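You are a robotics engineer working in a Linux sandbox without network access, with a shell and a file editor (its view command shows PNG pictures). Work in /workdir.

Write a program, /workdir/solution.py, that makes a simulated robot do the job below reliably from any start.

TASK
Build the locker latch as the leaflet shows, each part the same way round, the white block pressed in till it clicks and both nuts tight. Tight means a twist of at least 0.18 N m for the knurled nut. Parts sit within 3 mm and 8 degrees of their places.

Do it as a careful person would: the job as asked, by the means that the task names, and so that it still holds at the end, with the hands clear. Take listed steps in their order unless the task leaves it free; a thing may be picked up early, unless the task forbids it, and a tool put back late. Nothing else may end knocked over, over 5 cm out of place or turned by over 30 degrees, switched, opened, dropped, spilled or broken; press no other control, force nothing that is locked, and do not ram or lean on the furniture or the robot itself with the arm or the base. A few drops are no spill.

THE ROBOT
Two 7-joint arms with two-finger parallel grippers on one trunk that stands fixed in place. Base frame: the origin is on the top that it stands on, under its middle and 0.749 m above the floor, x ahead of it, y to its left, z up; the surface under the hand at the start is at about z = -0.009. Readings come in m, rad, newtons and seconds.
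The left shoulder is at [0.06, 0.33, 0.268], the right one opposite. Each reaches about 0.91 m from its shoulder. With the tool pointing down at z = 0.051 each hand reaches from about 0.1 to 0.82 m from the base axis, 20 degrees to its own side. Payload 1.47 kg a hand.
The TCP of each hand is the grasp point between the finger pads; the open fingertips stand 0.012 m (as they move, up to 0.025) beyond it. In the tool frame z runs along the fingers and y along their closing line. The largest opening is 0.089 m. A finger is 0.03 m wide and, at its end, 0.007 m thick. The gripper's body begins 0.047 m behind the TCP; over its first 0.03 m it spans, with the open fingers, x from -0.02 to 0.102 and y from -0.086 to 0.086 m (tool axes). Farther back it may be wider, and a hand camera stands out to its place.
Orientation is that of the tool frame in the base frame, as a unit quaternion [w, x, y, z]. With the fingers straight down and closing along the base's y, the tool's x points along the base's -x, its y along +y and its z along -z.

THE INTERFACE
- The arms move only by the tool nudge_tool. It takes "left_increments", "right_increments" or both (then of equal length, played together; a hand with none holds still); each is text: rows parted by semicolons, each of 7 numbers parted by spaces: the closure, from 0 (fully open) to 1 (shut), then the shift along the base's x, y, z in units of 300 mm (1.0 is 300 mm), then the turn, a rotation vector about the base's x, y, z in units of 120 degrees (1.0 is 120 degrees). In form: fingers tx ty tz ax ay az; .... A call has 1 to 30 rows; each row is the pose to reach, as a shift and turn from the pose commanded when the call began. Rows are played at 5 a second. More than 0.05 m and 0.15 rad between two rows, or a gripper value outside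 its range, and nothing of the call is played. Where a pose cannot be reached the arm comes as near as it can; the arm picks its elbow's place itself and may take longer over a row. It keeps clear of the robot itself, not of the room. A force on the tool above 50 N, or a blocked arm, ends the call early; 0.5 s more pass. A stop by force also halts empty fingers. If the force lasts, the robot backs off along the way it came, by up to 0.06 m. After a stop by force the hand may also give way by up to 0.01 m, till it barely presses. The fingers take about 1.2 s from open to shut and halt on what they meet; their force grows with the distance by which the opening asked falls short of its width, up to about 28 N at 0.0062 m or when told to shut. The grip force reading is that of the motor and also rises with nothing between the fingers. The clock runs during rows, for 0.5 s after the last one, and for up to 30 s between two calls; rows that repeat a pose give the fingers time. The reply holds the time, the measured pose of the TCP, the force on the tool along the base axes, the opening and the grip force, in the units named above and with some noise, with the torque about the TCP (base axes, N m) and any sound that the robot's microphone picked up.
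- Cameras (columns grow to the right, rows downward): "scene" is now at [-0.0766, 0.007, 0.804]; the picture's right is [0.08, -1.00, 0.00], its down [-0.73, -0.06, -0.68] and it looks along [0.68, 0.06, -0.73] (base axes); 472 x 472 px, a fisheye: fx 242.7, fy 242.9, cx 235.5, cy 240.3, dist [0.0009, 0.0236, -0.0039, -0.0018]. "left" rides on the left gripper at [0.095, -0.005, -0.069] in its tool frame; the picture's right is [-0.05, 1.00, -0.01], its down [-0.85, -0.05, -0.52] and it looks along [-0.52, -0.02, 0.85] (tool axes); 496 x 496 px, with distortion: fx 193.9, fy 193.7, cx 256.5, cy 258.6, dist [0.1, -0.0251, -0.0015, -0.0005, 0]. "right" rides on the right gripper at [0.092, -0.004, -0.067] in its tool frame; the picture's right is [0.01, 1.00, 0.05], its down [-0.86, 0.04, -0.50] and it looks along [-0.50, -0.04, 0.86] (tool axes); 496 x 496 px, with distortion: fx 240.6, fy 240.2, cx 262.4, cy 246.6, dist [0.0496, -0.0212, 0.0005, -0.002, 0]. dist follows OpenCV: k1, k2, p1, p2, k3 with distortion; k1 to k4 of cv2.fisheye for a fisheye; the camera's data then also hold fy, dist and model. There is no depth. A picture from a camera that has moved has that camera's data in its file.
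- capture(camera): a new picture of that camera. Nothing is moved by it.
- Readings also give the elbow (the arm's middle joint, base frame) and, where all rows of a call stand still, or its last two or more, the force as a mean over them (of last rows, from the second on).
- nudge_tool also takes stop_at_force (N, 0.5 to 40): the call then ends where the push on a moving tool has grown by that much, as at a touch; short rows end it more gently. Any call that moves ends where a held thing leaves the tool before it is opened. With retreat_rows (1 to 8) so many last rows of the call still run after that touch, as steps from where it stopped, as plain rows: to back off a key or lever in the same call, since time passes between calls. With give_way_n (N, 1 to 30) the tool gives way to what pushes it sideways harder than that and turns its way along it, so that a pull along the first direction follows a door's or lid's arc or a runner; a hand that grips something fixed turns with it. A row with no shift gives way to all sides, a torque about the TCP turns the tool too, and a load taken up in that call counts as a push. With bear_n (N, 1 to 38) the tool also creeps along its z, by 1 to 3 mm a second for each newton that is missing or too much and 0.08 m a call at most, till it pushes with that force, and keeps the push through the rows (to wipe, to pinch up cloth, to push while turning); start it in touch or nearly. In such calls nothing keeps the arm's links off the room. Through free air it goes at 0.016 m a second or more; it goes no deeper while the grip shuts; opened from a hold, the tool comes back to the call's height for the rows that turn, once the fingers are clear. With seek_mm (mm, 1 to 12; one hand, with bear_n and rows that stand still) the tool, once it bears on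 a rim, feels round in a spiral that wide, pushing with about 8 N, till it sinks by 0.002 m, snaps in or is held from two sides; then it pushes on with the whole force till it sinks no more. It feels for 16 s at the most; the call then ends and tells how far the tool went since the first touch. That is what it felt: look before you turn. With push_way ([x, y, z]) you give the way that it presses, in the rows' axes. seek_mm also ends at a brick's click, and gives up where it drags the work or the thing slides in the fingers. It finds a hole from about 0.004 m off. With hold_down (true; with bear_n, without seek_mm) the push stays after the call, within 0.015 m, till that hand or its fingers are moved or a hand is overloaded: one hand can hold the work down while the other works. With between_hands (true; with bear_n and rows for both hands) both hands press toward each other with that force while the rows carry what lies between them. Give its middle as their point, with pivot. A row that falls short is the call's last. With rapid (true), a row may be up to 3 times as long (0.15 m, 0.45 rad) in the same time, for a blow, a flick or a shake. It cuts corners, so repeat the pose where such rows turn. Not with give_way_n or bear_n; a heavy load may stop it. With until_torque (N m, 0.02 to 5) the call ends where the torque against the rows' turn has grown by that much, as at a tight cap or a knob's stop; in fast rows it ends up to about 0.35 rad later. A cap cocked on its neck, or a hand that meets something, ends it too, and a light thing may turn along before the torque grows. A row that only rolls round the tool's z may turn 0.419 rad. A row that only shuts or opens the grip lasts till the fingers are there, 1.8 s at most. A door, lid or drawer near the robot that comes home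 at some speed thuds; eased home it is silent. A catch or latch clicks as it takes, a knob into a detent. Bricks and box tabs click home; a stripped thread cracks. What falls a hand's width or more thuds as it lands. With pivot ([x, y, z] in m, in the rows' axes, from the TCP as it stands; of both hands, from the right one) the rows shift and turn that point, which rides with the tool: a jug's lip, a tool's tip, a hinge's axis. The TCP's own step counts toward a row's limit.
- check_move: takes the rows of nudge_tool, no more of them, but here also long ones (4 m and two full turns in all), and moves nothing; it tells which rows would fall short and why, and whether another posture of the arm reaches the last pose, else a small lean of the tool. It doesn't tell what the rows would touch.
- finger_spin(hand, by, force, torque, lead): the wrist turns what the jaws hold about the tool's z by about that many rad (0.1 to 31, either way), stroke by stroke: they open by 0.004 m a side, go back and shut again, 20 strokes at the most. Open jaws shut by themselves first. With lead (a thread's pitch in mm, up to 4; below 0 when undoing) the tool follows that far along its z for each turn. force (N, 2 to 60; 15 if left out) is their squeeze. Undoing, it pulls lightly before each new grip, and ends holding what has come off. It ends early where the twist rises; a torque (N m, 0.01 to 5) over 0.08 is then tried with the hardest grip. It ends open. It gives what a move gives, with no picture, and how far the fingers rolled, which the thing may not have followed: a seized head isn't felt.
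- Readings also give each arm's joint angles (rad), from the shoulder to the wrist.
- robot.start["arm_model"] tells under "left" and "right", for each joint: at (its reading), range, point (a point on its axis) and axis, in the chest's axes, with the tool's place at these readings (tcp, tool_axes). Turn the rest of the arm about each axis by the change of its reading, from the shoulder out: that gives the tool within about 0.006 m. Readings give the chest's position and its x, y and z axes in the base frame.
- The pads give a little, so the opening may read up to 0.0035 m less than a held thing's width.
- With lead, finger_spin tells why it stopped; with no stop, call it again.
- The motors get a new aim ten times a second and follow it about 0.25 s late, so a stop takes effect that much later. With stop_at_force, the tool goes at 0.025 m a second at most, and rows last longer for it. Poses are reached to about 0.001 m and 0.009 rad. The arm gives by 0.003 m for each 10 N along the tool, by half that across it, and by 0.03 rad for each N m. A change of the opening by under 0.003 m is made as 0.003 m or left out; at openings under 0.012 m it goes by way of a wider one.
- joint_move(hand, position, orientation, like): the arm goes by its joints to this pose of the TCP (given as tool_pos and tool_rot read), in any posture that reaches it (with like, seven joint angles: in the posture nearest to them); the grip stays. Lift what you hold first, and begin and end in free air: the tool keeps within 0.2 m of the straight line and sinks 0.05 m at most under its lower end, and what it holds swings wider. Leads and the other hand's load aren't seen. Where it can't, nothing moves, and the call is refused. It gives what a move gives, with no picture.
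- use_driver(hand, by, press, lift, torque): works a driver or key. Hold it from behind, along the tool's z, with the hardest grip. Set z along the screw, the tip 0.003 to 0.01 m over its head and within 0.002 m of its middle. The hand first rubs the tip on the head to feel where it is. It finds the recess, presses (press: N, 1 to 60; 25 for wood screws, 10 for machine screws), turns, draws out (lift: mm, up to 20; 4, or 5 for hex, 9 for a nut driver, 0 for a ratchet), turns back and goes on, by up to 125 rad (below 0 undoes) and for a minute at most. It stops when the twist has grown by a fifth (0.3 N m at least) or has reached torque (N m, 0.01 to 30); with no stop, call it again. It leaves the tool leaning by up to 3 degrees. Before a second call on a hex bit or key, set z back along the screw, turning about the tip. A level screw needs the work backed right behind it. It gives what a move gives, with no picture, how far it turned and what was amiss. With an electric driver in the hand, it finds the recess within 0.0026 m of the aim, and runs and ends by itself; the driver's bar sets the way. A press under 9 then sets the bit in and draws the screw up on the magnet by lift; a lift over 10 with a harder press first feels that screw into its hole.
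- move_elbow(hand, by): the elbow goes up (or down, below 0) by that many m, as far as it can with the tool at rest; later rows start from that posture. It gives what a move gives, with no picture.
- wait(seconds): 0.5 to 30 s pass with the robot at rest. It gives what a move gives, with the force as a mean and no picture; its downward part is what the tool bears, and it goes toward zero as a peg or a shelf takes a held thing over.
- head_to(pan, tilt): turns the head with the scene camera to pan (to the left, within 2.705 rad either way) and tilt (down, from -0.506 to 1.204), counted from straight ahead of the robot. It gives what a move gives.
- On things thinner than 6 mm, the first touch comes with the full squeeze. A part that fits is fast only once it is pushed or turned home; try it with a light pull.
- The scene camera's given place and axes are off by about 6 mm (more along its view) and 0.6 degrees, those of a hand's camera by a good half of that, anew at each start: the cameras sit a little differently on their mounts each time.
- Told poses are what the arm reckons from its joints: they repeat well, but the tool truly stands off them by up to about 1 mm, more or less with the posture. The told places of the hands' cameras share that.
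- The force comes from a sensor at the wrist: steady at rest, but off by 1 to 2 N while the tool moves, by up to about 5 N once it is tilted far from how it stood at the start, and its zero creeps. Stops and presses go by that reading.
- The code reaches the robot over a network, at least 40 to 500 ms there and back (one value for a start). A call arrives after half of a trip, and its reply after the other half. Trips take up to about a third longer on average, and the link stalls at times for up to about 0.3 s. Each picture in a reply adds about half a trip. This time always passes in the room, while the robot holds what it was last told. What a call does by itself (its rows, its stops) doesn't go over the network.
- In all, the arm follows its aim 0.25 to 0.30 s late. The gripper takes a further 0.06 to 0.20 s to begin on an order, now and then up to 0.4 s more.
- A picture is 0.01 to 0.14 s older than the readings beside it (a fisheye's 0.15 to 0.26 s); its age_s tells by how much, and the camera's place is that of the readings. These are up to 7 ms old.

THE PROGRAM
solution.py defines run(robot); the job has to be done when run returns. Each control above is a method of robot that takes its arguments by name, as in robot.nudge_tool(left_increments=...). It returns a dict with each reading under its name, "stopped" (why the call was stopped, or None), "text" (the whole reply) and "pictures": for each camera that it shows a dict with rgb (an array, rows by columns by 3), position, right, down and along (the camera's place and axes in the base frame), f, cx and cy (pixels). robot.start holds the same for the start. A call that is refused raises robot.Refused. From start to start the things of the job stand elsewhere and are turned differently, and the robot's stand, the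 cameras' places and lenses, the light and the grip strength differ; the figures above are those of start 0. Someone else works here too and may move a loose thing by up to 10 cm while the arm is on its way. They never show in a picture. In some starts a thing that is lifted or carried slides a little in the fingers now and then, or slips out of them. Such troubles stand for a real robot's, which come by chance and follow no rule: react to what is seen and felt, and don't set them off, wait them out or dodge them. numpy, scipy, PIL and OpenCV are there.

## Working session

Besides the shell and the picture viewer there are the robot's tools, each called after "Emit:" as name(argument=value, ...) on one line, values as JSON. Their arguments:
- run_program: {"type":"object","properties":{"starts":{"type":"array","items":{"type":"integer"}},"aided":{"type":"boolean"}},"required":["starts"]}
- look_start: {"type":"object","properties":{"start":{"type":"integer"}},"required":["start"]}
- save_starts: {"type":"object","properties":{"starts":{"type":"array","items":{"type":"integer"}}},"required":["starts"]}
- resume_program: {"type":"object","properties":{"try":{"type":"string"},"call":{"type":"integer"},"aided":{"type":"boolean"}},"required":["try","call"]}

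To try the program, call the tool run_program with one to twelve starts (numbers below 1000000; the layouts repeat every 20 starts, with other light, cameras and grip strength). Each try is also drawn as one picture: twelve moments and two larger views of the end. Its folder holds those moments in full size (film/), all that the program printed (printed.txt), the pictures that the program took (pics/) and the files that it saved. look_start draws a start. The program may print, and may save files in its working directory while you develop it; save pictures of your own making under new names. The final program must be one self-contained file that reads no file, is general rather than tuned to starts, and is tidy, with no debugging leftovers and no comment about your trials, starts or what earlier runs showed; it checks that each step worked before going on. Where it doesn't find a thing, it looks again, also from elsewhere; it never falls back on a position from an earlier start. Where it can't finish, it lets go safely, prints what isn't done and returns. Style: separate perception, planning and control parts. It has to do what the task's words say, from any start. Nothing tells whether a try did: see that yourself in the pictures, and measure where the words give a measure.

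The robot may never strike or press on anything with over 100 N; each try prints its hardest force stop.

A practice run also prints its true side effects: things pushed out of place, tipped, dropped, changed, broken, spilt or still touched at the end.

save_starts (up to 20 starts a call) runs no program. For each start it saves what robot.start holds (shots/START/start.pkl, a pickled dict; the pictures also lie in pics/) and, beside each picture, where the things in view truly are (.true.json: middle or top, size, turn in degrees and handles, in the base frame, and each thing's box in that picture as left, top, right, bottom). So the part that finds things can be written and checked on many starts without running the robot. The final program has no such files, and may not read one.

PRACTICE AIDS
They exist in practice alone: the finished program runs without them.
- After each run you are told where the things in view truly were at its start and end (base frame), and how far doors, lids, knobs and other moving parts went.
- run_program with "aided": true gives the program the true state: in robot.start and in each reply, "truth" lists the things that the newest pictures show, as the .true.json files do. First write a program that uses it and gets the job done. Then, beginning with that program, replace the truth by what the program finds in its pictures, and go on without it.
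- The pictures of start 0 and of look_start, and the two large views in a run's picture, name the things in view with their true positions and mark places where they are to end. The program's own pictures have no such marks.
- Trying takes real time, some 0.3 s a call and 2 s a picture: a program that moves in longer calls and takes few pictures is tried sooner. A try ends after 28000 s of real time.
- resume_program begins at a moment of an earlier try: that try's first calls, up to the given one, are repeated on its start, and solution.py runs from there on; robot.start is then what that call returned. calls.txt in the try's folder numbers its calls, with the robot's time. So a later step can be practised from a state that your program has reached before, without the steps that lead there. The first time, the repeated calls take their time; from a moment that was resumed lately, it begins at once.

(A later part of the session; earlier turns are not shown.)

```bash
cd /workdir; ls; ls dev src; wc -l src/*; python3 dev/marg.py 27 | head -100
```

```text
dev
old
pics
runs
shots
solution.py
src
start0
v
dev:
_resume.py
ba.py
base0.py
base1.py
both.sh
build.py
cal.pkl
collect.py
devhead.py
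ed.py
env.py
ex1.py
ex2.py
ex3.py
ex4.py
ex5.py
ex6.py
fitfing.py
fitmodels.py
fitparts.py
hist.py
kin0.py
leaf.py
leaf2.py
lg.sh
lint.py
marg.py
mo24.pkl
model_shots.pkl
mont.py
pic.py
resume.py
sc10b.pkl
sc11b.pkl
sc14b.pkl
sc17b.pkl
sc1b.pkl
self.pkl
show.py
sm.sh
someone.py
t_a.py
t_aim.py
t_audit.py
t_cal.py
t_case.py
t_dry.py
t_ev.py
t_find.py
t_flip.py
t_incase.py
t_lost.py
t_map.py
t_mem.py
t_one.py
t_plan.py
t_rests.py
t_truth.py
t_way.py
true.pkl
viewtools.py
x_cover.py
x_seek.py
x_self.py
x_skip.py
x_wig.py

src:
a_head.py
b_solids.py
c_kit.py
d_camera.py
e1_search.py
e2_colour.py
f_scene.py
g_arm.py
h_grips.py
i_control.py
j_look.py
k_skills.py
l_job.py
   137 src/a_head.py
   175 src/b_solids.py
   274 src/c_kit.py
   226 src/d_camera.py
   104 src/e1_search.py
   180 src/e2_colour.py
   301 src/f_scene.py
   234 src/g_arm.py
   258 src/h_grips.py
   292 src/i_control.py
   173 src/j_look.py
   179 src/k_skills.py
   195 src/l_job.py
  2728 total
027_start418 [1979 c1126 s243 r4410] chec free 4
  c541 inspect claw [455.15 225.26 11.6 ] -0.6303 0
  c751 check cover 0.7936 0.438 0.6484 [ 0.66 1.44 0.35 -14.32 7.56 6.07]
  c829 inspect nut [426.54 -4.42 18.04] 0.3983 0
  c924 inspect nut [136.71 275.56 6.54] 0.4447 0
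  c942 inspect nut [136.71 275.56 6.54] 0.378 0
  c1007 inspect nut [234.61 396.09 17.97] 0.4196 0
  c1025 inspect nut [234.61 396.09 17.97] 0.2984 0
  c1056 inspect nut [427.19 -3.78 18.12] 0.6874 0.6874
  c1066 inspect nut [427.19 -3.78 18.12] 0.698 0.698
027_start420 [1797 c912 s182 r3968]    >  free 3
  c288 hover -0.7652 [1. 3. 0. 0. 0. 0.]
  c288 SETBACK ejector it isn't where it was
  c305 inspect ejector [212.49 348.06 -1.95] -0.8436 0
  c575 > nudge_tool {} {'stopped': 'stopped in row 2 (left hand): the force on the tool passed its limit at 50 N (the readings 
027_start421 [1924 c950 s187 r4452]    >  free 4
  c126 SETBACK sensor it slipped out of the fingers
  c814 presence sensor 0.4722
  c883 case [ 3.43 -0.26 0.08 -0.36 0.74 0.76] 0.5419
  c888 > finger_spin {'hand': 'left', 'by': 25.0, 'force': 15.0, 'torque': 0.25, 'lead': 1.0} {'stopped': 'the force on the too
027_start423 [1873 c1043 s206 r4320] chec free 4
  c110 inspect sensor [520.82 170.03 9.16] -0.706 0
  c155 check sensor 0.8903 0.9872 0.7475 [ 0.27 0.05 -0.09 8.42 5.37 -5.89]
  c195 SETBACK relay it slipped out of the fingers
  c222 inspect relay [458.79 101.65 11.13] 0.8126 0.03896
  c231 inspect relay [458.79 101.65 11.13] 0.8072 0.07389
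  c377 SETBACK terminal it slipped out of the fingers
027_start425 [2285 c1309 s287 r4208] insp free 4
  c129 hover -0.9273 [-0.35 -3.17 0. -0. -0. -0.97]
  c129 SETBACK sensor it isn't where it was
  c146 inspect sensor [368.67 458.15 14.96] -0.6869 0
  c363 inspect ejector [190.11 365.6 2.86] 0.6677 0.1559
  c389 hover 0.6999 [ 2.87 1.32 -0.01 0. -0. 5.65]
  c763 presence bush 0.3144
  c763 presence bush 0.3222
  c763 presence pawl 0.4591
  c848 check cover 0.9934 0.5289 0.7136 [ -0. -1.59 1.92 -10.73 -20.34 3.19]
  c951 inspect nut [ 112.15 -200.05 6.04] 0.7627 0.3202
  c999 inspect nut [442.46 104.68 19.84] 0.4271 0
  c1008 inspect nut [442.46 104.68 19.84] 0.3608 0
  c1031 inspect nut [142.72 366.17 7.41] 0.1802 0
  c1116 inspect nut [441.7 102.05 18.56] 0.5674 0.3647
027_start427 [1893 c910 s177 r4726] check free 4
  c815 check cover 0.943 0.476 0.6481 [ 0.17 -1.78 0.5 7.34 -2.6 0.18]
  c834 hover 0.562 [ 0.42 -0.43 0.01 -0. 0. -0.57]
  c873 check nut 0.5159 0 0.4534 [ 0.46 2.24 0.2 43.39 -3.62 5.19]
  c910 case [ 2.88 1.57 -0.41 -0.29 -0.09 -3.74] 0.5941
  c910 CASE MOVED [-1.12 -0.41 0. 0. 0. 21.83]
027_start428 [1771 c927 s182 r4294] check free 2
  c172 SETBACK relay it slipped out of the fingers
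  c392 check ejector 1.318 1.327 0.8807 [ 0.32 0.42 0.35 8.34 5.28 -3.72]
  c625 SETBACK claw it slipped out of the fingers
027_start435 [1871 c1105 s240 r3821] insp free 2
  c767 check cover 1.026 0.4268 0.6697 [ 1.17 -1.34 1.59 -8.19 -12.54 2.88]
  c803 check nut 0.5664 0 0.5769 [-0.11 -0.12 0.65 1.72 10.65 -2.95]
  c824 SETBACK nut it slipped out of the fingers
  c839 check nut -0.05738 0 0.2939 [ 1.02 0.91 6.04 -37.86 -19.17 -16.06]
  c848 check nut -0.02793 0 0.28 [-0.25 0.92 7.42 92.44 89.25 -2.59]
  c942 inspect nut [130.28 264.11 10.04] 0.3901 0
  c1011 inspect nut [173.4 244.14 18.32] 0.2335 0
  c1076 inspect nut [ 125.72 -269.33 6.46] 0.2213 0
  c1105 inspect nut [171.44 241.8 18.36] 0.2278 0
027_start437 [1740 c1020 s213 r4041] chec free 2
  c200 hover -0.6862 [-0.06 3.08 0. 0. 0. 0.71]
  c200 SETBACK terminal it isn't where it was
  c217 inspect terminal [158.78 -88.41 11.56] -0.5289 0
  c379 SETBACK solenoid it slipped out of the fingers
  c804 SETBACK cover it slipped out of the fingers
  c908 inspect nut [ 19.96 390.8 9.07] 0 0
  c981 inspect nut [167.56 -44.84 11.77] 0.8472 0.4636
```

```bash
cd /workdir; cat dev/t_lost.py dev/hist.py dev/pic.py dev/env.py dev/lg.sh dev/sm.sh
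```

```text
"""t_lost.py run:start call first-shot count: search offline from the scene at the last mark before call"""
exec(open('/workdir/dev/env.py').read())
A=sys.argv[1:]
for d,c,a,n in zip(*[A[i::4] for i in range(4)]):
    r=Run(d); m=[m for m in r.M if m['call']<=int(c)][-1]; sc,k,_=r.scene(m); V=r.views(range(int(a),int(a)+int(n))); lost=sc.lost()
    t=time.time(); sc.find_parts(V); print(d,[v.tag for v in V][:4],'%.1fs'%(time.time()-t))
    for p in lost:
        print('  ->',p.kind.name,p.pose and p.body.middle*1000,p.pose and p.pose.rot[2],[np.round(np.array(u['centre'])*1000) for u in truths(r.S[int(a):int(a)+int(n)]) if u['name']==p.kind.name])
"""hist.py run:start name-regex [from to]: true moves of things"""
exec(open('/workdir/dev/env.py').read())
import re
S=shots(glob.glob('/workdir/runs/%03d_start%s'%(int(sys.argv[1].split(':')[0]),sys.argv[1].split(':')[1]))[0]); a,b=(int(x) for x in (sys.argv[3:5] or (0,99999))); seen=[]
for i,p in enumerate(S):
    for t in p['st'].get('truth') or []:
        if re.search(sys.argv[2],t['name']):
            same=[u for u in seen if u['name']==t['name']][-4:]; rnd=re.search('bush|nut|spacer',t['name'])
            if not any(np.abs(np.subtract(u['centre'],t['centre'])).max()<.0015 and abs(u.get('tilt',0)-t.get('tilt',0))<2 and (rnd or abs(wrap((u['yaw']-t['yaw'])*DEG))<2.5*DEG) for u in ([u for u in seen if u['name']==t['name']] if rnd else same[-1:])):
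                seen.append(t)
                if a<=p['call']<=b: print(f"c{p['call']} s{i}",p['tag'],t['name'].split()[-1],*np.round(np.array(t['centre'])*1000).astype(int),'y',int(t['yaw']),'t',t.get('tilt'))
"""pic.py run:start shots x,y,z(mm) half(mm): zoomed shots round a point"""
exec(open('/workdir/dev/env.py').read())
ims=[]; A=sys.argv[1:]; N=int(os.environ.get('N',220))
for d,ss,P,h in zip(A[::4],A[1::4],A[2::4],A[3::4]):
    r=Run(d); r.scene(r.M[-1]); P=np.array(P.split(','),float)*MM
    for v in r.views(list(map(int,ss.split(',')))): ims.append(label(draw(v,[],N,1.5,(*v.project(P[None])[0],float(h)*MM/v.pixel_size(P))),f'{d} s{v.i} {v.tag}'))
mont(ims,'/workdir/v/a.png',min(len(ims),1330//N),1,False)
import sys,pickle,glob,time,os,json
sys.path.insert(0,'/workdir/dev')
from mont import mont
def note(*a): print(*a)
def keep(*a,**k): pass
def mark(*a,**k): pass
_ST={}
for _f in sorted(glob.glob('/workdir/src/*.py')): exec(compile(open(_f).read(),_f,'exec'))
np.set_printoptions(precision=2,suppress=True,linewidth=190)
def qpose(st,h):
    q=st[h+'_tool_rot']; return Pose(Rotation.from_quat(list(q[1:])+[q[0]]).as_matrix(),st[h+'_tool_pos'])
def draw(v,bodies,k=2,gain=1.4,box=None):
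    """picture with model edges; box=(cx,cy,half) crop"""
    if box is None: n=int(v.rgb.shape[0]*k); A=np.array([[k,0,(k-1)/2],[0,k,(k-1)/2]],float)
    else: n=k; k=n/(2*box[2]); A=np.array([[k,0,n/2-k*box[0]],[0,k,n/2-k*box[1]]])
    im=np.clip(cv2.warpAffine(np.float32(v.rgb),A,(n,n),flags=cv2.INTER_CUBIC)*gain,0,255).astype(np.uint8)
    for b in bodies:
        i,_=b.shape.visible_edges(b.pose.local(v.pose.pos)); w=b.pose(b.shape.points[i]); w=w[v.pose.local(w)[:,2]>0.005]
        for p in (v.project(w)*k+A[:,2]).clip(-100,5000): cv2.circle(im,(int(p[0]*16),int(p[1]*16)),10,(255,0,255),-1,cv2.LINE_AA,4)
    return im
def around(v,b,n=240,gain=1.4,more=(),pad=1.2):
    al=v.project(b.corners).clip(0,496); lo,hi=al.min(0),al.max(0); c=(lo+hi)/2
    return draw(v,[b,*more],n,gain,(c[0],c[1],(hi-lo).max()/2*pad+4))
def label(im,t,y=12):
    cv2.putText(im,t,(2,y),cv2.FONT_HERSHEY_SIMPLEX,0.42,(255,255,0),1,cv2.LINE_AA); return im
def load(run):
    d=glob.glob(f'/workdir/runs/{run}_*' if isinstance(run,str) else f'/workdir/runs/{run:03d}_*')[0]; f=open(d+'/shots.pkl','rb'); out=[]
    while True:
        try: out.append(pickle.load(f))
        except Exception: return out
def trace(*a): pass
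def tag(t): pass
class FakeRobot:
    """kinematic stand-in for dry runs"""
    class Refused(Exception): pass
    def __init__(s,n):
        s.start=pickle.load(open(f'/workdir/shots/{n}/start.pkl','rb')); s.start['truth']=[]
        for c in ('scene','left','right'):
            for t in json.load(open(f'/workdir/shots/{n}/pics/000_{c}.true.json'))['things']:
                if not any(u['name']==t['name'] and u['centre']==t['centre'] for u in s.start['truth']): s.start['truth'].append(t)
        s.st=dict(s.start); s.st['stopped']=None; s.st['text']=''; s.L={h:Linkage(s.start['arm_model'][h],Pose(pos=s.start['chest position'])) for h in HANDS}; s.jm=0
    def put(s,h,q):
        t=s.L[h].place(q)[0]; x,y,z,w=Rotation.from_matrix(t.rot).as_quat(); s.st.update({h+'_joint angles':list(q),h+'_tool_pos':list(t.pos),h+'_tool_rot':[w,x,y,z]})
    def nudge_tool(s,**k):
        h='left' if 'left_increments' in k else 'right'; R=np.array([r.split() for r in k[h+'_increments'].split(';')],float); t=qpose(s.st,h); assert len(R)<=30
        P=[t.stepped(r[1:]*np.repeat([.3,120*DEG],3)) for r in R]; q=np.array(s.st[h+'_joint angles'])
        for a,b in zip([t]+P,P):
            d=a.step_to(b); assert norm(d[:3])<=.05 and norm(d[3:])<=.15,d; q2=s.L[h].solve(q,b); q=q2 if q2 is not None else (print('IKFAIL',q,b.pos),q)[1]
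        s.put(h,q); s.st[h+'_opening']=(1-R[-1,0])*.089; s.st['t']+=len(R)*.2+.8; return s.st
    def joint_move(s,hand,position,orientation,like): s.put(hand,np.array(like)); s.st['t']+=5; s.jm+=1; return s.st
    def check_move(s,**k): return s.st
    capture=head_to=wait=check_move
def shots(d):
    f=open(d+'/shots.pkl','rb'); out=[]
    while True:
        try: out.append(pickle.load(f))
        except Exception: return out
DATA={int(d.split('start')[1]):d for d in ['/workdir/runs/011_start0','/workdir/runs/011_start1']+glob.glob('/workdir/runs/012_*')}
def truths(S):
    T=[]
    for p in S:
        for t in p['st'].get('truth') or []:
            if not any(u['name']==t['name'] and norm(np.subtract(u['centre'],t['centre']))<0.005 for u in T): T.append(t)
    return T
class Replay:
    class Refused(Exception): pass
    def __init__(s,S): s.S=S; s.start=dict(S[0]['st']); s.rig=Rig(s,Scene())
    def capture(s,camera): return dict(s.p['st'],pictures={camera:s.p})
    def view(s,i):
        s.p=s.S[i]; v=s.rig.look(s.p['cam']); v.tag=s.p['tag']; v.cam=s.p['cam']; v.i=i; return v
def calibrated(n):
    S=shots(DATA[n]); R=Replay(S); k,rot,pos,M=pickle.load(open('/workdir/dev/cal.pkl','rb'))[n]
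    for c in M: R.rig.mounts[c][:]=M[c]
    return [R.view(i) for i in range(len(S)) if S[i]['tag']!='leaflet'],k,Pose(rot,pos),truths(S)
def true_parts(n,k):
    br,bp,res=pickle.load(open('/workdir/dev/true.pkl','rb'))[n]; kit={q.name:q.scaled(k) for q in KIT}
    return Pose(br,bp),[(kit[a],Pose(r,p),t) for a,r,p,t in res]
def stream(f):
    f=open(f,'rb'); out=[]
    while True:
        try: out.append(pickle.load(f))
        except Exception: return out
class Run:
    """a finished try: views and the scene as they were at each mark"""
    def __init__(s,d):
        s.d=d if '/' in d else glob.glob('/workdir/runs/%03d_start%s'%(int(d.split(':')[0]),d.split(':')[1]))[0]; s.S=shots(s.d); s.M=stream(s.d+'/marks.pkl'); s.R=Replay(s.S); s.kinds=None
    def at(s,call): return min(s.M,key=lambda m:abs(m['call']-call))
    def scene(s,m):
        z=m['scene']; sc=Scene(); k=z['scale']; P=lambda p:p and Pose(*p)
        sc.set_board(k,P(z['board'])); sc.case=Body(CASE.scaled(k),P(z['case'])); sc.leaflet=Body(EASEL,P(z['leaflet']),.006); sc.colours=z['colours']
        if z['basket']: sc.basket=Body(FULL_BASKET.scaled(z['basket'][1]),P(z['basket'][0]),.004)
        s.kinds=sc.kinds=s.kinds or [q.scaled(k) for q in KIT]; sc.parts=[Part(q) for q in sc.kinds for _ in q.seats]
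        for p,(a,b) in zip(sc.parts,z['parts']): p.pose,p.seat=P(a),b
        for c in z['mounts']: s.R.rig.mounts[c][:]=z['mounts'][c]
        s.R.rig.scene=sc; return sc,[q for q in sc.kinds if q.name==m['name']][0],P(m['pose'])
    def views(s,ii): return [s.R.view(i) for i in ii]
# lg.sh run start from-call to-call [exclude regex]
awk -v a=$3 -v b=$4 '{ if ($2 ~ /^c[0-9]+$/) c=substr($2,2)+0; if (c>=a && c<=b) print }' /workdir/runs/$(printf %03d $1)_start$2/log.txt | grep -v -E "case in view|'stop_at_force'.*: force\"|${5:-zzzz}" | sed -E 's/^\[[0-9]+ (c[0-9]+ s[0-9]+) r[0-9]+\]/\1/; s/ +/ /g; s/\[ /[/g' | cut -c1-${W:-170}
# sm.sh run start [regex]: the main events
W=${W:-130} bash /workdir/dev/lg.sh $1 $2 ${A:-0} ${B:-99999} | grep -E "${3:-transfer|SETBACK|no view|Error|way back|refused|miss}" | cut -d' ' -f1,3- | sed -E 's/(latch|door|brass|knurled) //; s/ (block|circuit)//; s/transfer/T/; s/-0\. /0 /g; s/\. / /g; s/\.\]/]/g'
```

```bash
cd /workdir; cat src/a_head.py src/e1_search.py src/e2_colour.py
```

```text
"""Builds the locker latch from its kit.

The file has four parts: the shapes of the kit, perception (cameras, fitting
shapes to pictures, finding things), planning (arm kinematics, free space,
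grips) and control (arm moves, handling skills, the job itself).
"""
import copy
import itertools
from collections import Counter
from contextlib import suppress
from dataclasses import dataclass, replace
from functools import cached_property, lru_cache

import cv2
import numpy as np
from scipy import ndimage
from scipy.spatial import ConvexHull
from scipy.spatial.distance import cdist
from scipy.spatial.transform import Rotation

MM = 0.001
DEG = np.pi / 180
UP = np.array([0.0, 0.0, 1.0])
HANDS = ("left", "right")


# =============================================================================
# Geometry
# =============================================================================

def norm(v):
    return float(np.linalg.norm(v))


def unit(v):
    v = np.asarray(v, float)
    return v / np.maximum(np.linalg.norm(v, axis=-1, keepdims=True), 1e-12)


def wrap(angle):
    return (angle + np.pi) % (2 * np.pi) - np.pi


def turn(vector):
    """The rotation matrix of a rotation vector."""
    return cv2.Rodrigues(np.array(vector, float))[0]


def turn_z(angle):
    return turn([0, 0, angle])


def turn_vector(rot):
    return Rotation.from_matrix(rot).as_rotvec()


def turn_onto(a, b):
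    """The least rotation that takes direction a to direction b."""
    axis, cos = np.cross(a, b), np.dot(a, b)
    if norm(axis) < 1e-9:
        side = unit(np.cross(a, np.eye(3)[np.argmin(np.abs(a))]))
        return np.eye(3) if cos > 0 else turn(side * np.pi)
    return turn(unit(axis) * np.arctan2(norm(axis), cos))


def angle_between(a, b):
    return float(np.arccos(np.clip(np.dot(unit(a), unit(b)), -1, 1)))


def flat(angle):
    """The level unit vector at this bearing."""
    return np.array([np.cos(angle), np.sin(angle), 0.0])


def bearing(v):
    return float(np.arctan2(v[1], v[0]))


class Pose:
    """A rigid placement: pose(points) maps local points to the outer frame."""

    def __init__(self, rot=None, pos=None):
        self.rot = np.eye(3) if rot is None else np.array(rot, float)
        self.pos = np.zeros(3) if pos is None else np.array(pos, float)

    def __call__(self, points):
        return np.asarray(points, float) @ self.rot.T + self.pos

    def __matmul__(self, other):
        return Pose(self.rot @ other.rot, self(other.pos))

    def inv(self):
        return Pose(self.rot.T, -self.rot.T @ self.pos)

    def local(self, points):
        return (np.asarray(points, float) - self.pos) @ self.rot

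    def shifted(self, by):
        return Pose(self.rot, self.pos + by)

    def raised(self, by):
        return self.shifted(UP * by)

    def stepped(self, step):
        """Shifted by step[:3] and turned about its own origin by step[3:6]."""
        return Pose(turn(step[3:6]) @ self.rot, self.pos + step[:3])

    def step_to(self, other):
        return np.r_[other.pos - self.pos, turn_vector(other.rot @ self.rot.T)]

    @property
    def yaw(self):
        return bearing(self.rot[:, 0])


def level_pose(position, yaw):
    return Pose(turn_z(yaw), position)


def tool_axes(heading, tilt=0.0):
    """A tool pointing down with its camera toward `heading`; a tilt raises the camera."""
    return turn_z(heading) @ turn([0, -tilt, 0]) @ np.diag([1.0, -1.0, -1.0])


def heading_of(tool):
    return bearing(tool.rot[:, 1]) + np.pi / 2


def cheapest(options):
    """Options that begin with their cost, sorted by it."""
    return sorted(options, key=lambda option: option[0])


def grid(half_x, half_y, step):
    """Level points round zero, as an array of rows (y) by columns (x)."""
    xs, ys = (np.arange(-round(h / step), round(h / step) + 1) * step for h in (half_x, half_y))
    return np.concatenate(np.meshgrid(xs, ys, [0.0]), axis=-1)


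# =============================================================================
# Perception: searching pictures for things
# =============================================================================

def spot_case(view):
    """The rough pose of the case in an overview: dark pockets inside a wooden frame."""
    step = 2.5 * MM
    cells = grid(0.35, 0.5, step) + [0.38, 0, 0.01]
    pixels = view.project(cells)
    colours = sample(view.colours, pixels)
    detail = np.clip(colours - cv2.GaussianBlur(colours, (0, 0), 4), -0.15, 0.15)
    detail *= view.sees(pixels)[..., None]
    plan = grid(0.125, 0.125, step) / USUAL_SCALE
    distance, solid = CASE_IN_JIG.cast(plan.reshape(-1, 3) + UP, -UP[None])
    seen = np.where(np.isfinite(distance), CASE_IN_JIG.materials[solid], "").reshape(plan.shape[:2])
    best = -np.inf, None
    for yaw in range(0, 360, 3):
        score = sum(cv2.filter2D(channel, -1, ndimage.rotate(np.float32(seen == material), -yaw,
                                                             reshape=False, order=1))
                    for material, channel in (("wood", detail[..., 2]), ("black", -detail[..., 0])))
        if score.max() > best[0]:
            best = score.max(), level_pose(cells.reshape(-1, 3)[score.argmax()] - 6 * MM * UP, yaw * DEG)
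    return best[1]


def sweep_edges(view, shape, pose, shifts, step):
    """For each shift of a shape, how well its edges lie along the view's, from -1 to 1."""
    index, crease = shape.visible_edges(pose.local(view.pose.pos))
    index = index[~crease]
    index = index[::len(index) // 150 + 1]
    world = pose(shape.points[index])
    along = unit(view.project(world + shape.tangents[index] @ pose.rot.T * MM) - view.project(world))
    double = np.c_[along[:, 1] ** 2 - along[:, 0] ** 2, -2 * along[:, 0] * along[:, 1]]
    blur = 1 if step < 2.5 * view.pixel_size(pose(shape.middle)) else 2
    grain = view.grain(blur, view.project(world + shifts[:, None]))
    return np.average((grain * double).sum(axis=2), axis=1, weights=shape.lengths[index])


def search_edges(views, shape, pose, half, yaws, step):
    """The level shift and turn of a pose that puts a shape best on the edges in the views."""
    shifts = grid(*half, step).reshape(-1, 3) @ turn_z(pose.yaw).T
    best = -np.inf, pose
    for yaw in yaws:
        turned = Pose(turn_z(yaw) @ pose.rot, pose.pos)
        scores = sum(sweep_edges(view, shape, turned, shifts, step) for view in views)
        if scores.max() > best[0]:
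            best = scores.max(), turned.shifted(shifts[scores.argmax()])
    return best[1]


def case_in_view(view, shape, starts):
    """The case's pose as one view alone tells it, fitted from the best of some starts, and its support."""
    poses = [fit_pose([view], shape, start, [0.01] * 3 + [0.02, 0.02, 0.04], reaches)
             for start in starts for reaches in ((8, 6, 4, 3, 2, 1.5), (3, 2, 1.5))]
    return max(((pose, edge_support([view], shape, pose)[0]) for pose in poses), key=lambda fit: fit[1])


def fingers_in_view(view, tool):
    """The pose that the open fingers seem to have."""
    pose = search_edges([view], OPEN_FINGERS, tool, (0.015, 0.015), [0], 1.5 * MM)
    return fit_pose([view], OPEN_FINGERS, pose, [0.005] * 3 + [0.01] * 3, (8, 6, 4, 3, 2))


def calibrate(views, hand_views, rough):
    """Finds the kit's scale and the case's pose, and sets the mounts of the cameras.

    The views of the case may stand a little off their told places, as the arms do.
    Each hand view comes with the tool's pose. Also gives the views that agree.
    """
    mounts, first = [view.mount for view, _ in hand_views], 7 + 6 * len(hand_views)
    fingers = [(EdgeMatch(view, OPEN_FINGERS, fingers_in_view(view, tool), 2), tool) for view, tool in hand_views]
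    spread = np.r_[0.05, [0.02] * 3, 0, 0, 0.05, ([0.005] * 3 + [0.008] * 3) * len(mounts),
                   ([0.12 * MM] * 3 + [0.0005] * 3) * len(views)]

    def apply(unknowns):
        for mount, values in zip(mounts, unknowns[7:first].reshape(-1, 6)):
            mount[:] = values
        return [rough.stepped(unknowns[1:7] + off) for off in unknowns[first:].reshape(-1, 6)]

    def misses(unknowns):
        scale = (USUAL_SCALE + unknowns[0]) / size
        return np.concatenate([match.misses(pose, scale) for match, pose in zip(matches, apply(unknowns))]
                              + [match.misses(tool) for match, tool in fingers])

    poses = [search_edges([view], USUAL_CASE, rough, (0.03, 0.03), np.arange(-4, 5, 2) * DEG, 2.5 * MM)
             for view in views]
    unknowns, shape, size = np.zeros(len(spread)), USUAL_CASE, USUAL_SCALE
    for depths in ((-7 * MM, 0, 7 * MM), (0,), (0,)):
        fits = [case_in_view(view, shape, [pose.shifted(unit(pose.pos - view.pose.pos) * depth) for depth in depths])
                for view, pose in zip(views, poses)]
        agree = [support > max(0.35, *(0.85 * fit[1] for fit, other in zip(fits, views) if other.camera == view.camera))
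                 for view, (_, support) in zip(views, fits)]
        note("   case in views", np.array([f[1] for f in fits]))  # DEV
        matches = [EdgeMatch(view, shape, pose, 2) for view, (pose, _) in zip(views, fits)]
        weights = np.concatenate([match.weights * good for match, good in zip(matches, agree)]
                                 + [2 * match.weights for match, _ in fingers])
        for tolerance in (30, 5, 1.5, 0.9):
            unknowns = robust_solve(misses, weights, unknowns, spread, tolerance)
        poses, size = apply(unknowns), USUAL_SCALE + unknowns[0]
        shape = CASE_IN_JIG.scaled(size)
    note("calibrated", size, np.ravel(mounts) * 1000, "jitter", unknowns[first:].reshape(-1, 6).std(0) * 1000)  # DEV
    return size, rough.stepped(unknowns[1:7]), list(itertools.compress(views, agree))


# =============================================================================
# Perception: recognising parts by their colours and edges
# =============================================================================

# Ranges of log brightness, saturation and hue (degrees), all against the board's grey.
# A material without a hue may take on the colour of the table.
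MATERIALS = {
    "red": ((-3, 3), (0.28, 9), (8, 44)),
    "orange": ((-3, 3), (0.3, 9), (41, 72)),
    "brass": ((-3, 3), (0.3, 9), (60, 105)),
    "yellow": ((-3, 3), (0.4, 9), (66, 100)),
    "green": ((-3, -0.2), (0.22, 9), (150, 220)),
    "blue": ((-3, 3), (0.26, 9), (212, 270)),
    "glass": ((-0.8, 0.3), (0.045, 0.25), (180, 265)),
    "white": ((-0.6, 3), (0.035, 0.2), (25, 125)),
    "steel": ((-1.3, 3), (-1, 0.09), None),
    "chrome": ((-2, 3), (-1, 0.2), None),
    "black": ((-9, -0.5), (-1, 0.15), None),
    "hole": ((-9, -0.1), (-1, 9), None),
    "slot": ((-9, 0.2), (-1, 0.3), None),
}
LAYERS = [*MATERIALS, "any", "plain"]


def within(values, low, high, softness):
    return np.clip(0.5 + np.minimum(values - low, high - values) / softness, 0, 1)


def dark_dots(image, size):
    """How much darker each pixel is than what lies round it on all sides."""
    lines = np.ones((1, size)), np.ones((size, 1)), np.eye(size), np.eye(size)[::-1]
    return np.min([cv2.morphologyEx(image, cv2.MORPH_BLACKHAT, np.uint8(line)) for line in lines], axis=0)


def weigh_materials(view, grey, table_colour, board):
    """For each layer and pixel, from -100 to 100, how the pixel speaks for that material."""
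    table, tint = np.float32(table_colour - grey), view.colours - np.float32(grey)
    tint[view.rgb.min(axis=2) > 215, 1:] = 0.02, 0.05  # glare has no colour of its own
    bare = view.outside(board.hulls())[..., None] * table
    pixels_per_mm = MM * view.focal[0] / max(view.pose.pos[2] - board.pose.pos[2], 0.08)
    light = cv2.resize((tint - bare)[..., 0] * view.clear, None, fx=0.25, fy=0.25)
    light = cv2.medianBlur(np.uint8(np.clip(light, -0.3, 0.3) * 400 + 128), int(10 * pixels_per_mm) * 2 + 3)
    tint[..., 0] -= cv2.resize(np.float32(light) - 128, tint.shape[1::-1]) / 400
    brightness, chroma, contrast = tint[..., 0], tint[..., 1:], tint - bare

    hue_change = np.linalg.norm(blurred(contrast[..., 1:], 0.8), axis=2) / (0.06 + 0.2 * np.abs(bare[..., 1]))
    odd = within(np.hypot(np.maximum(contrast[..., 0] / 0.15, -contrast[..., 0] / 0.4), hue_change), 1, 1e3, 0.8)
    unshaded = within(np.hypot(np.maximum(contrast[..., 0], 0) / 0.12, hue_change), 1, 1e3, 1.2)
    peak, dip = (cv2.morphologyEx(brightness, way, np.ones((int(3 * pixels_per_mm) * 2 + 3,) * 2))
                 for way in (cv2.MORPH_TOPHAT, cv2.MORPH_BLACKHAT))
    glint = cv2.dilate(within(blurred(peak, 0.8), 0.22, 9, 0.25), np.ones((int(pixels_per_mm) * 2 + 1,) * 2))
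    dot = within(dark_dots(brightness, int(5 * pixels_per_mm) * 2 + 5), 0.2, 9, 0.2)
    signs = {"steel": 0.15 * odd + 0.55 * unshaded, "chrome": 1.6 * glint - 0.6, "hole": 1.8 * dot - 0.8,
             "slot": 1.6 * within(dip, 0.15, 9, 0.15) - 0.6}

    saturation, hue = cv2.cartToPolar(chroma[..., 0], chroma[..., 1], angleInDegrees=True)
    mirrored = np.clip(chroma @ table[1:] / (table[1:] @ table[1:] + 1e-4), 0, 1.3)
    own_saturation = np.linalg.norm(chroma - mirrored[..., None] * table[1:], axis=2)
    layers = []
    for name, (shades, strengths, hues) in MATERIALS.items():
        amount = saturation if hues else own_saturation
        fit = within(brightness, *shades, 0.3) * within(amount, *strengths, 0.02 + 0.3 * amount)
        fit *= within(hue, *hues, 10) if hues else 1
        layers.append(fit * signs.get(name, odd) - (1 - fit))
    return np.int8(np.array([*layers, 2 * odd - 1, 0 * odd]) * (100 * view.clear))


def sweep_colours(view, shape, pose, shifts, screens=()):
    """For each shift of a shape, how well the colours match, up to 1.

    Its materials should show inside its outline, and its main one not round it.
    Each further material counts as a mark, however small it is.
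    """
    eye, middle = view.pose.pos, pose(shape.middle)
    cells = grid(1.3, 1.3, 1 / 10) * shape.radius
    points = Pose(turn_onto(UP, unit(eye - middle)), middle)(cells).reshape(-1, 3)
    distance, solid = shape.cast(pose.local(eye), (points - eye) @ pose.rot)
    pixels, inside = view.project(points), np.isfinite(distance)
    beyond = ndimage.distance_transform_edt(~inside.reshape(cells.shape[:2])).ravel()
    ring, inside = (beyond > 1.5) & (beyond < 3.5) & view.sees(pixels), inside & view.sees(pixels)
    for screen in screens:
        inside[inside] = ~screen.hides(eye, eye + (points - eye)[inside] * distance[inside, None])
    layers = np.array([LAYERS.index(material) for material in shape.materials])
    layer = layers[solid[inside]]
    count = np.bincount(layer, minlength=1)[layer]
    weights = np.where(layer == layers[0], 0.85 / (count + 6), 0.25 / (count + 2))
    moved = pixels + (view.project(middle + shifts) - view.project(middle))[:, None]
    columns, rows = np.clip(moved + 0.5, 0, min(view.clear.shape) - 1).astype(int).transpose(2, 0, 1)
    match = view.materials[layer, rows[:, inside], columns[:, inside]] @ weights
    spill = np.maximum(view.materials[layers[0], rows[:, ring], columns[:, ring]], 0).sum(axis=1)
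    return (match - 1.3 * spill / (ring.sum() + 1)) / 100


def likeness(views, shape, pose, shifts):
    """The best score of a shape over these shifts, and its pose there."""
    scores = np.mean([sweep_colours(view, shape, pose, shifts) + sweep_edges(view, shape, pose, shifts, 2 * MM)
                      for view in views], axis=0)
    return scores.max(), pose.shifted(shifts[scores.argmax()])


def best_of(trials, count=1):
    return sorted(trials, key=lambda trial: -trial[0])[:count]


def climb(views, shape, pose):
    """Tips and shifts a shape step by step for as long as it looks more alike."""
    shifts = np.array(list(itertools.product(np.arange(-2, 3) * 1.5 * MM, repeat=3)))
    score, pose = likeness(views, shape, pose, shifts)
    for angle in np.array([6, 6, 6, 4, 4, 2]) * MM / shape.radius:
        pivot = Pose(pos=pose(shape.middle))
        tipped = [pivot @ Pose(turn(axis * angle)) @ pivot.inv() @ pose for axis in (X, -X, Y, -Y, Z, -Z)]
        [(score, pose)] = best_of([(score, pose), *(likeness(views, shape, p, shifts) for p in tipped)])
    return pose


def settle(views, shape, pose, spread, screens=()):
    """Fits a shape to the edges; gives its score, up to about 2, and its pose.

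    A pose gains by each edge that it explains and loses by each that it lacks.
    """
    pose = fit_pose(views, shape, pose, spread, screens=screens)
    share, length = edge_support(views, shape, pose, screens)
    usual = sum(10 * shape.radius / view.pixel_size(pose(shape.middle)) for view in views)
    colours = np.mean([sweep_colours(view, shape, pose, np.zeros((1, 3)), screens) for view in views])
    return colours + 0.3 + (share - 0.3) * length / usual, pose


def look_alikes(shape, pose):
    """The poses that leave the bulk of a shape where it is, but turned over or end for end."""
    bulk = np.vstack([solid.corners for solid in shape.solids if len(solid.corners) < 20] or [shape.corners])
    size, pivot = np.ptp(bulk, axis=0), Pose(pos=(bulk.min(axis=0) + bulk.max(axis=0)) / 2)
    return [pose @ pivot @ Pose(rot) @ pivot.inv() for rot in Rotation.create_group("O").as_matrix()
            if np.abs(np.abs(rot) @ size - size).max() < 3.5 * MM and np.trace(rot) < 2.9]


LEVEL = np.array([2 * MM, 2 * MM, 0.7 * MM, 0.003, 0.003, 0.1])
TIPPED = np.array([2 * MM, 2 * MM, 2 * MM, 0.1, 0.1, 0.1])


def rough_poses(views, kind, place, levels):
    """The best few ways for a part to lie on one of the levels near a place, with their scores."""
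    radius = kind.shape.radius
    across = grid(*[9 * MM + 4 * radius ** 2] * 2, 2 * MM + 0.02 * radius).reshape(-1, 3)
    shifts = np.vstack([across + UP * level for level in levels])
    trials = []
    for up in kind.rests:
        span = 2 * np.pi / (kind.turns if abs(up[2]) > 0.999 else 1)
        for yaw in np.arange(0, span, min(20 * DEG, 8 * MM / radius)):
            trials.append(likeness(views, kind.shape, kind.resting(up, yaw, place * [1, 1, 0]), shifts))
    return best_of(trials, 4)


def recognise(views, kind, place, levels, neighbours):
    """Finds a part near a place, on whatever face it lies or leans.

    Gives its score, its pose, and by how much this beats any other way round.
    A pose loses by floating or by cutting into a neighbour, and gains a little by being upright.
    """
    shape = kind.shape

    def judged(start, spread):
        score, pose = settle(views, shape, start, spread, [b for b in neighbours if b.shape is not TABLE])
        gap = min(Body(shape, pose).gap(body, 6 * MM) for body in neighbours)
        return score - 0.05 * max(abs(gap) / MM - 1.5, 0) + 0.02 * pose.rot[2, 2], kind.unrolled(pose)

    trials = rough_poses(views[:2], kind, place, levels)
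    if trials[0][0] < 0.45:
        return *trials[0], 0
    finds, spread = [judged(start, LEVEL) for _, start in trials], LEVEL
    [(score, pose)] = best_of(finds)
    if len(levels) > 1 or score < 1:
        leaning = [judged(climb(views[:3], shape, start), TIPPED) for _, start in trials[:3]]
        if best_of(leaning)[0][0] > score + 0.08:
            finds, pose, spread = leaning, best_of(leaning)[0][1], TIPPED
    finds += [judged(other, spread) for other in look_alikes(shape, pose) if kind.turn_between(pose, other) > 1]
    [(score, pose)] = best_of(finds)
    rival = max([0, *(value for value, other in finds if kind.turn_between(pose, other) > 1)])
    return score, pose, score - rival
```

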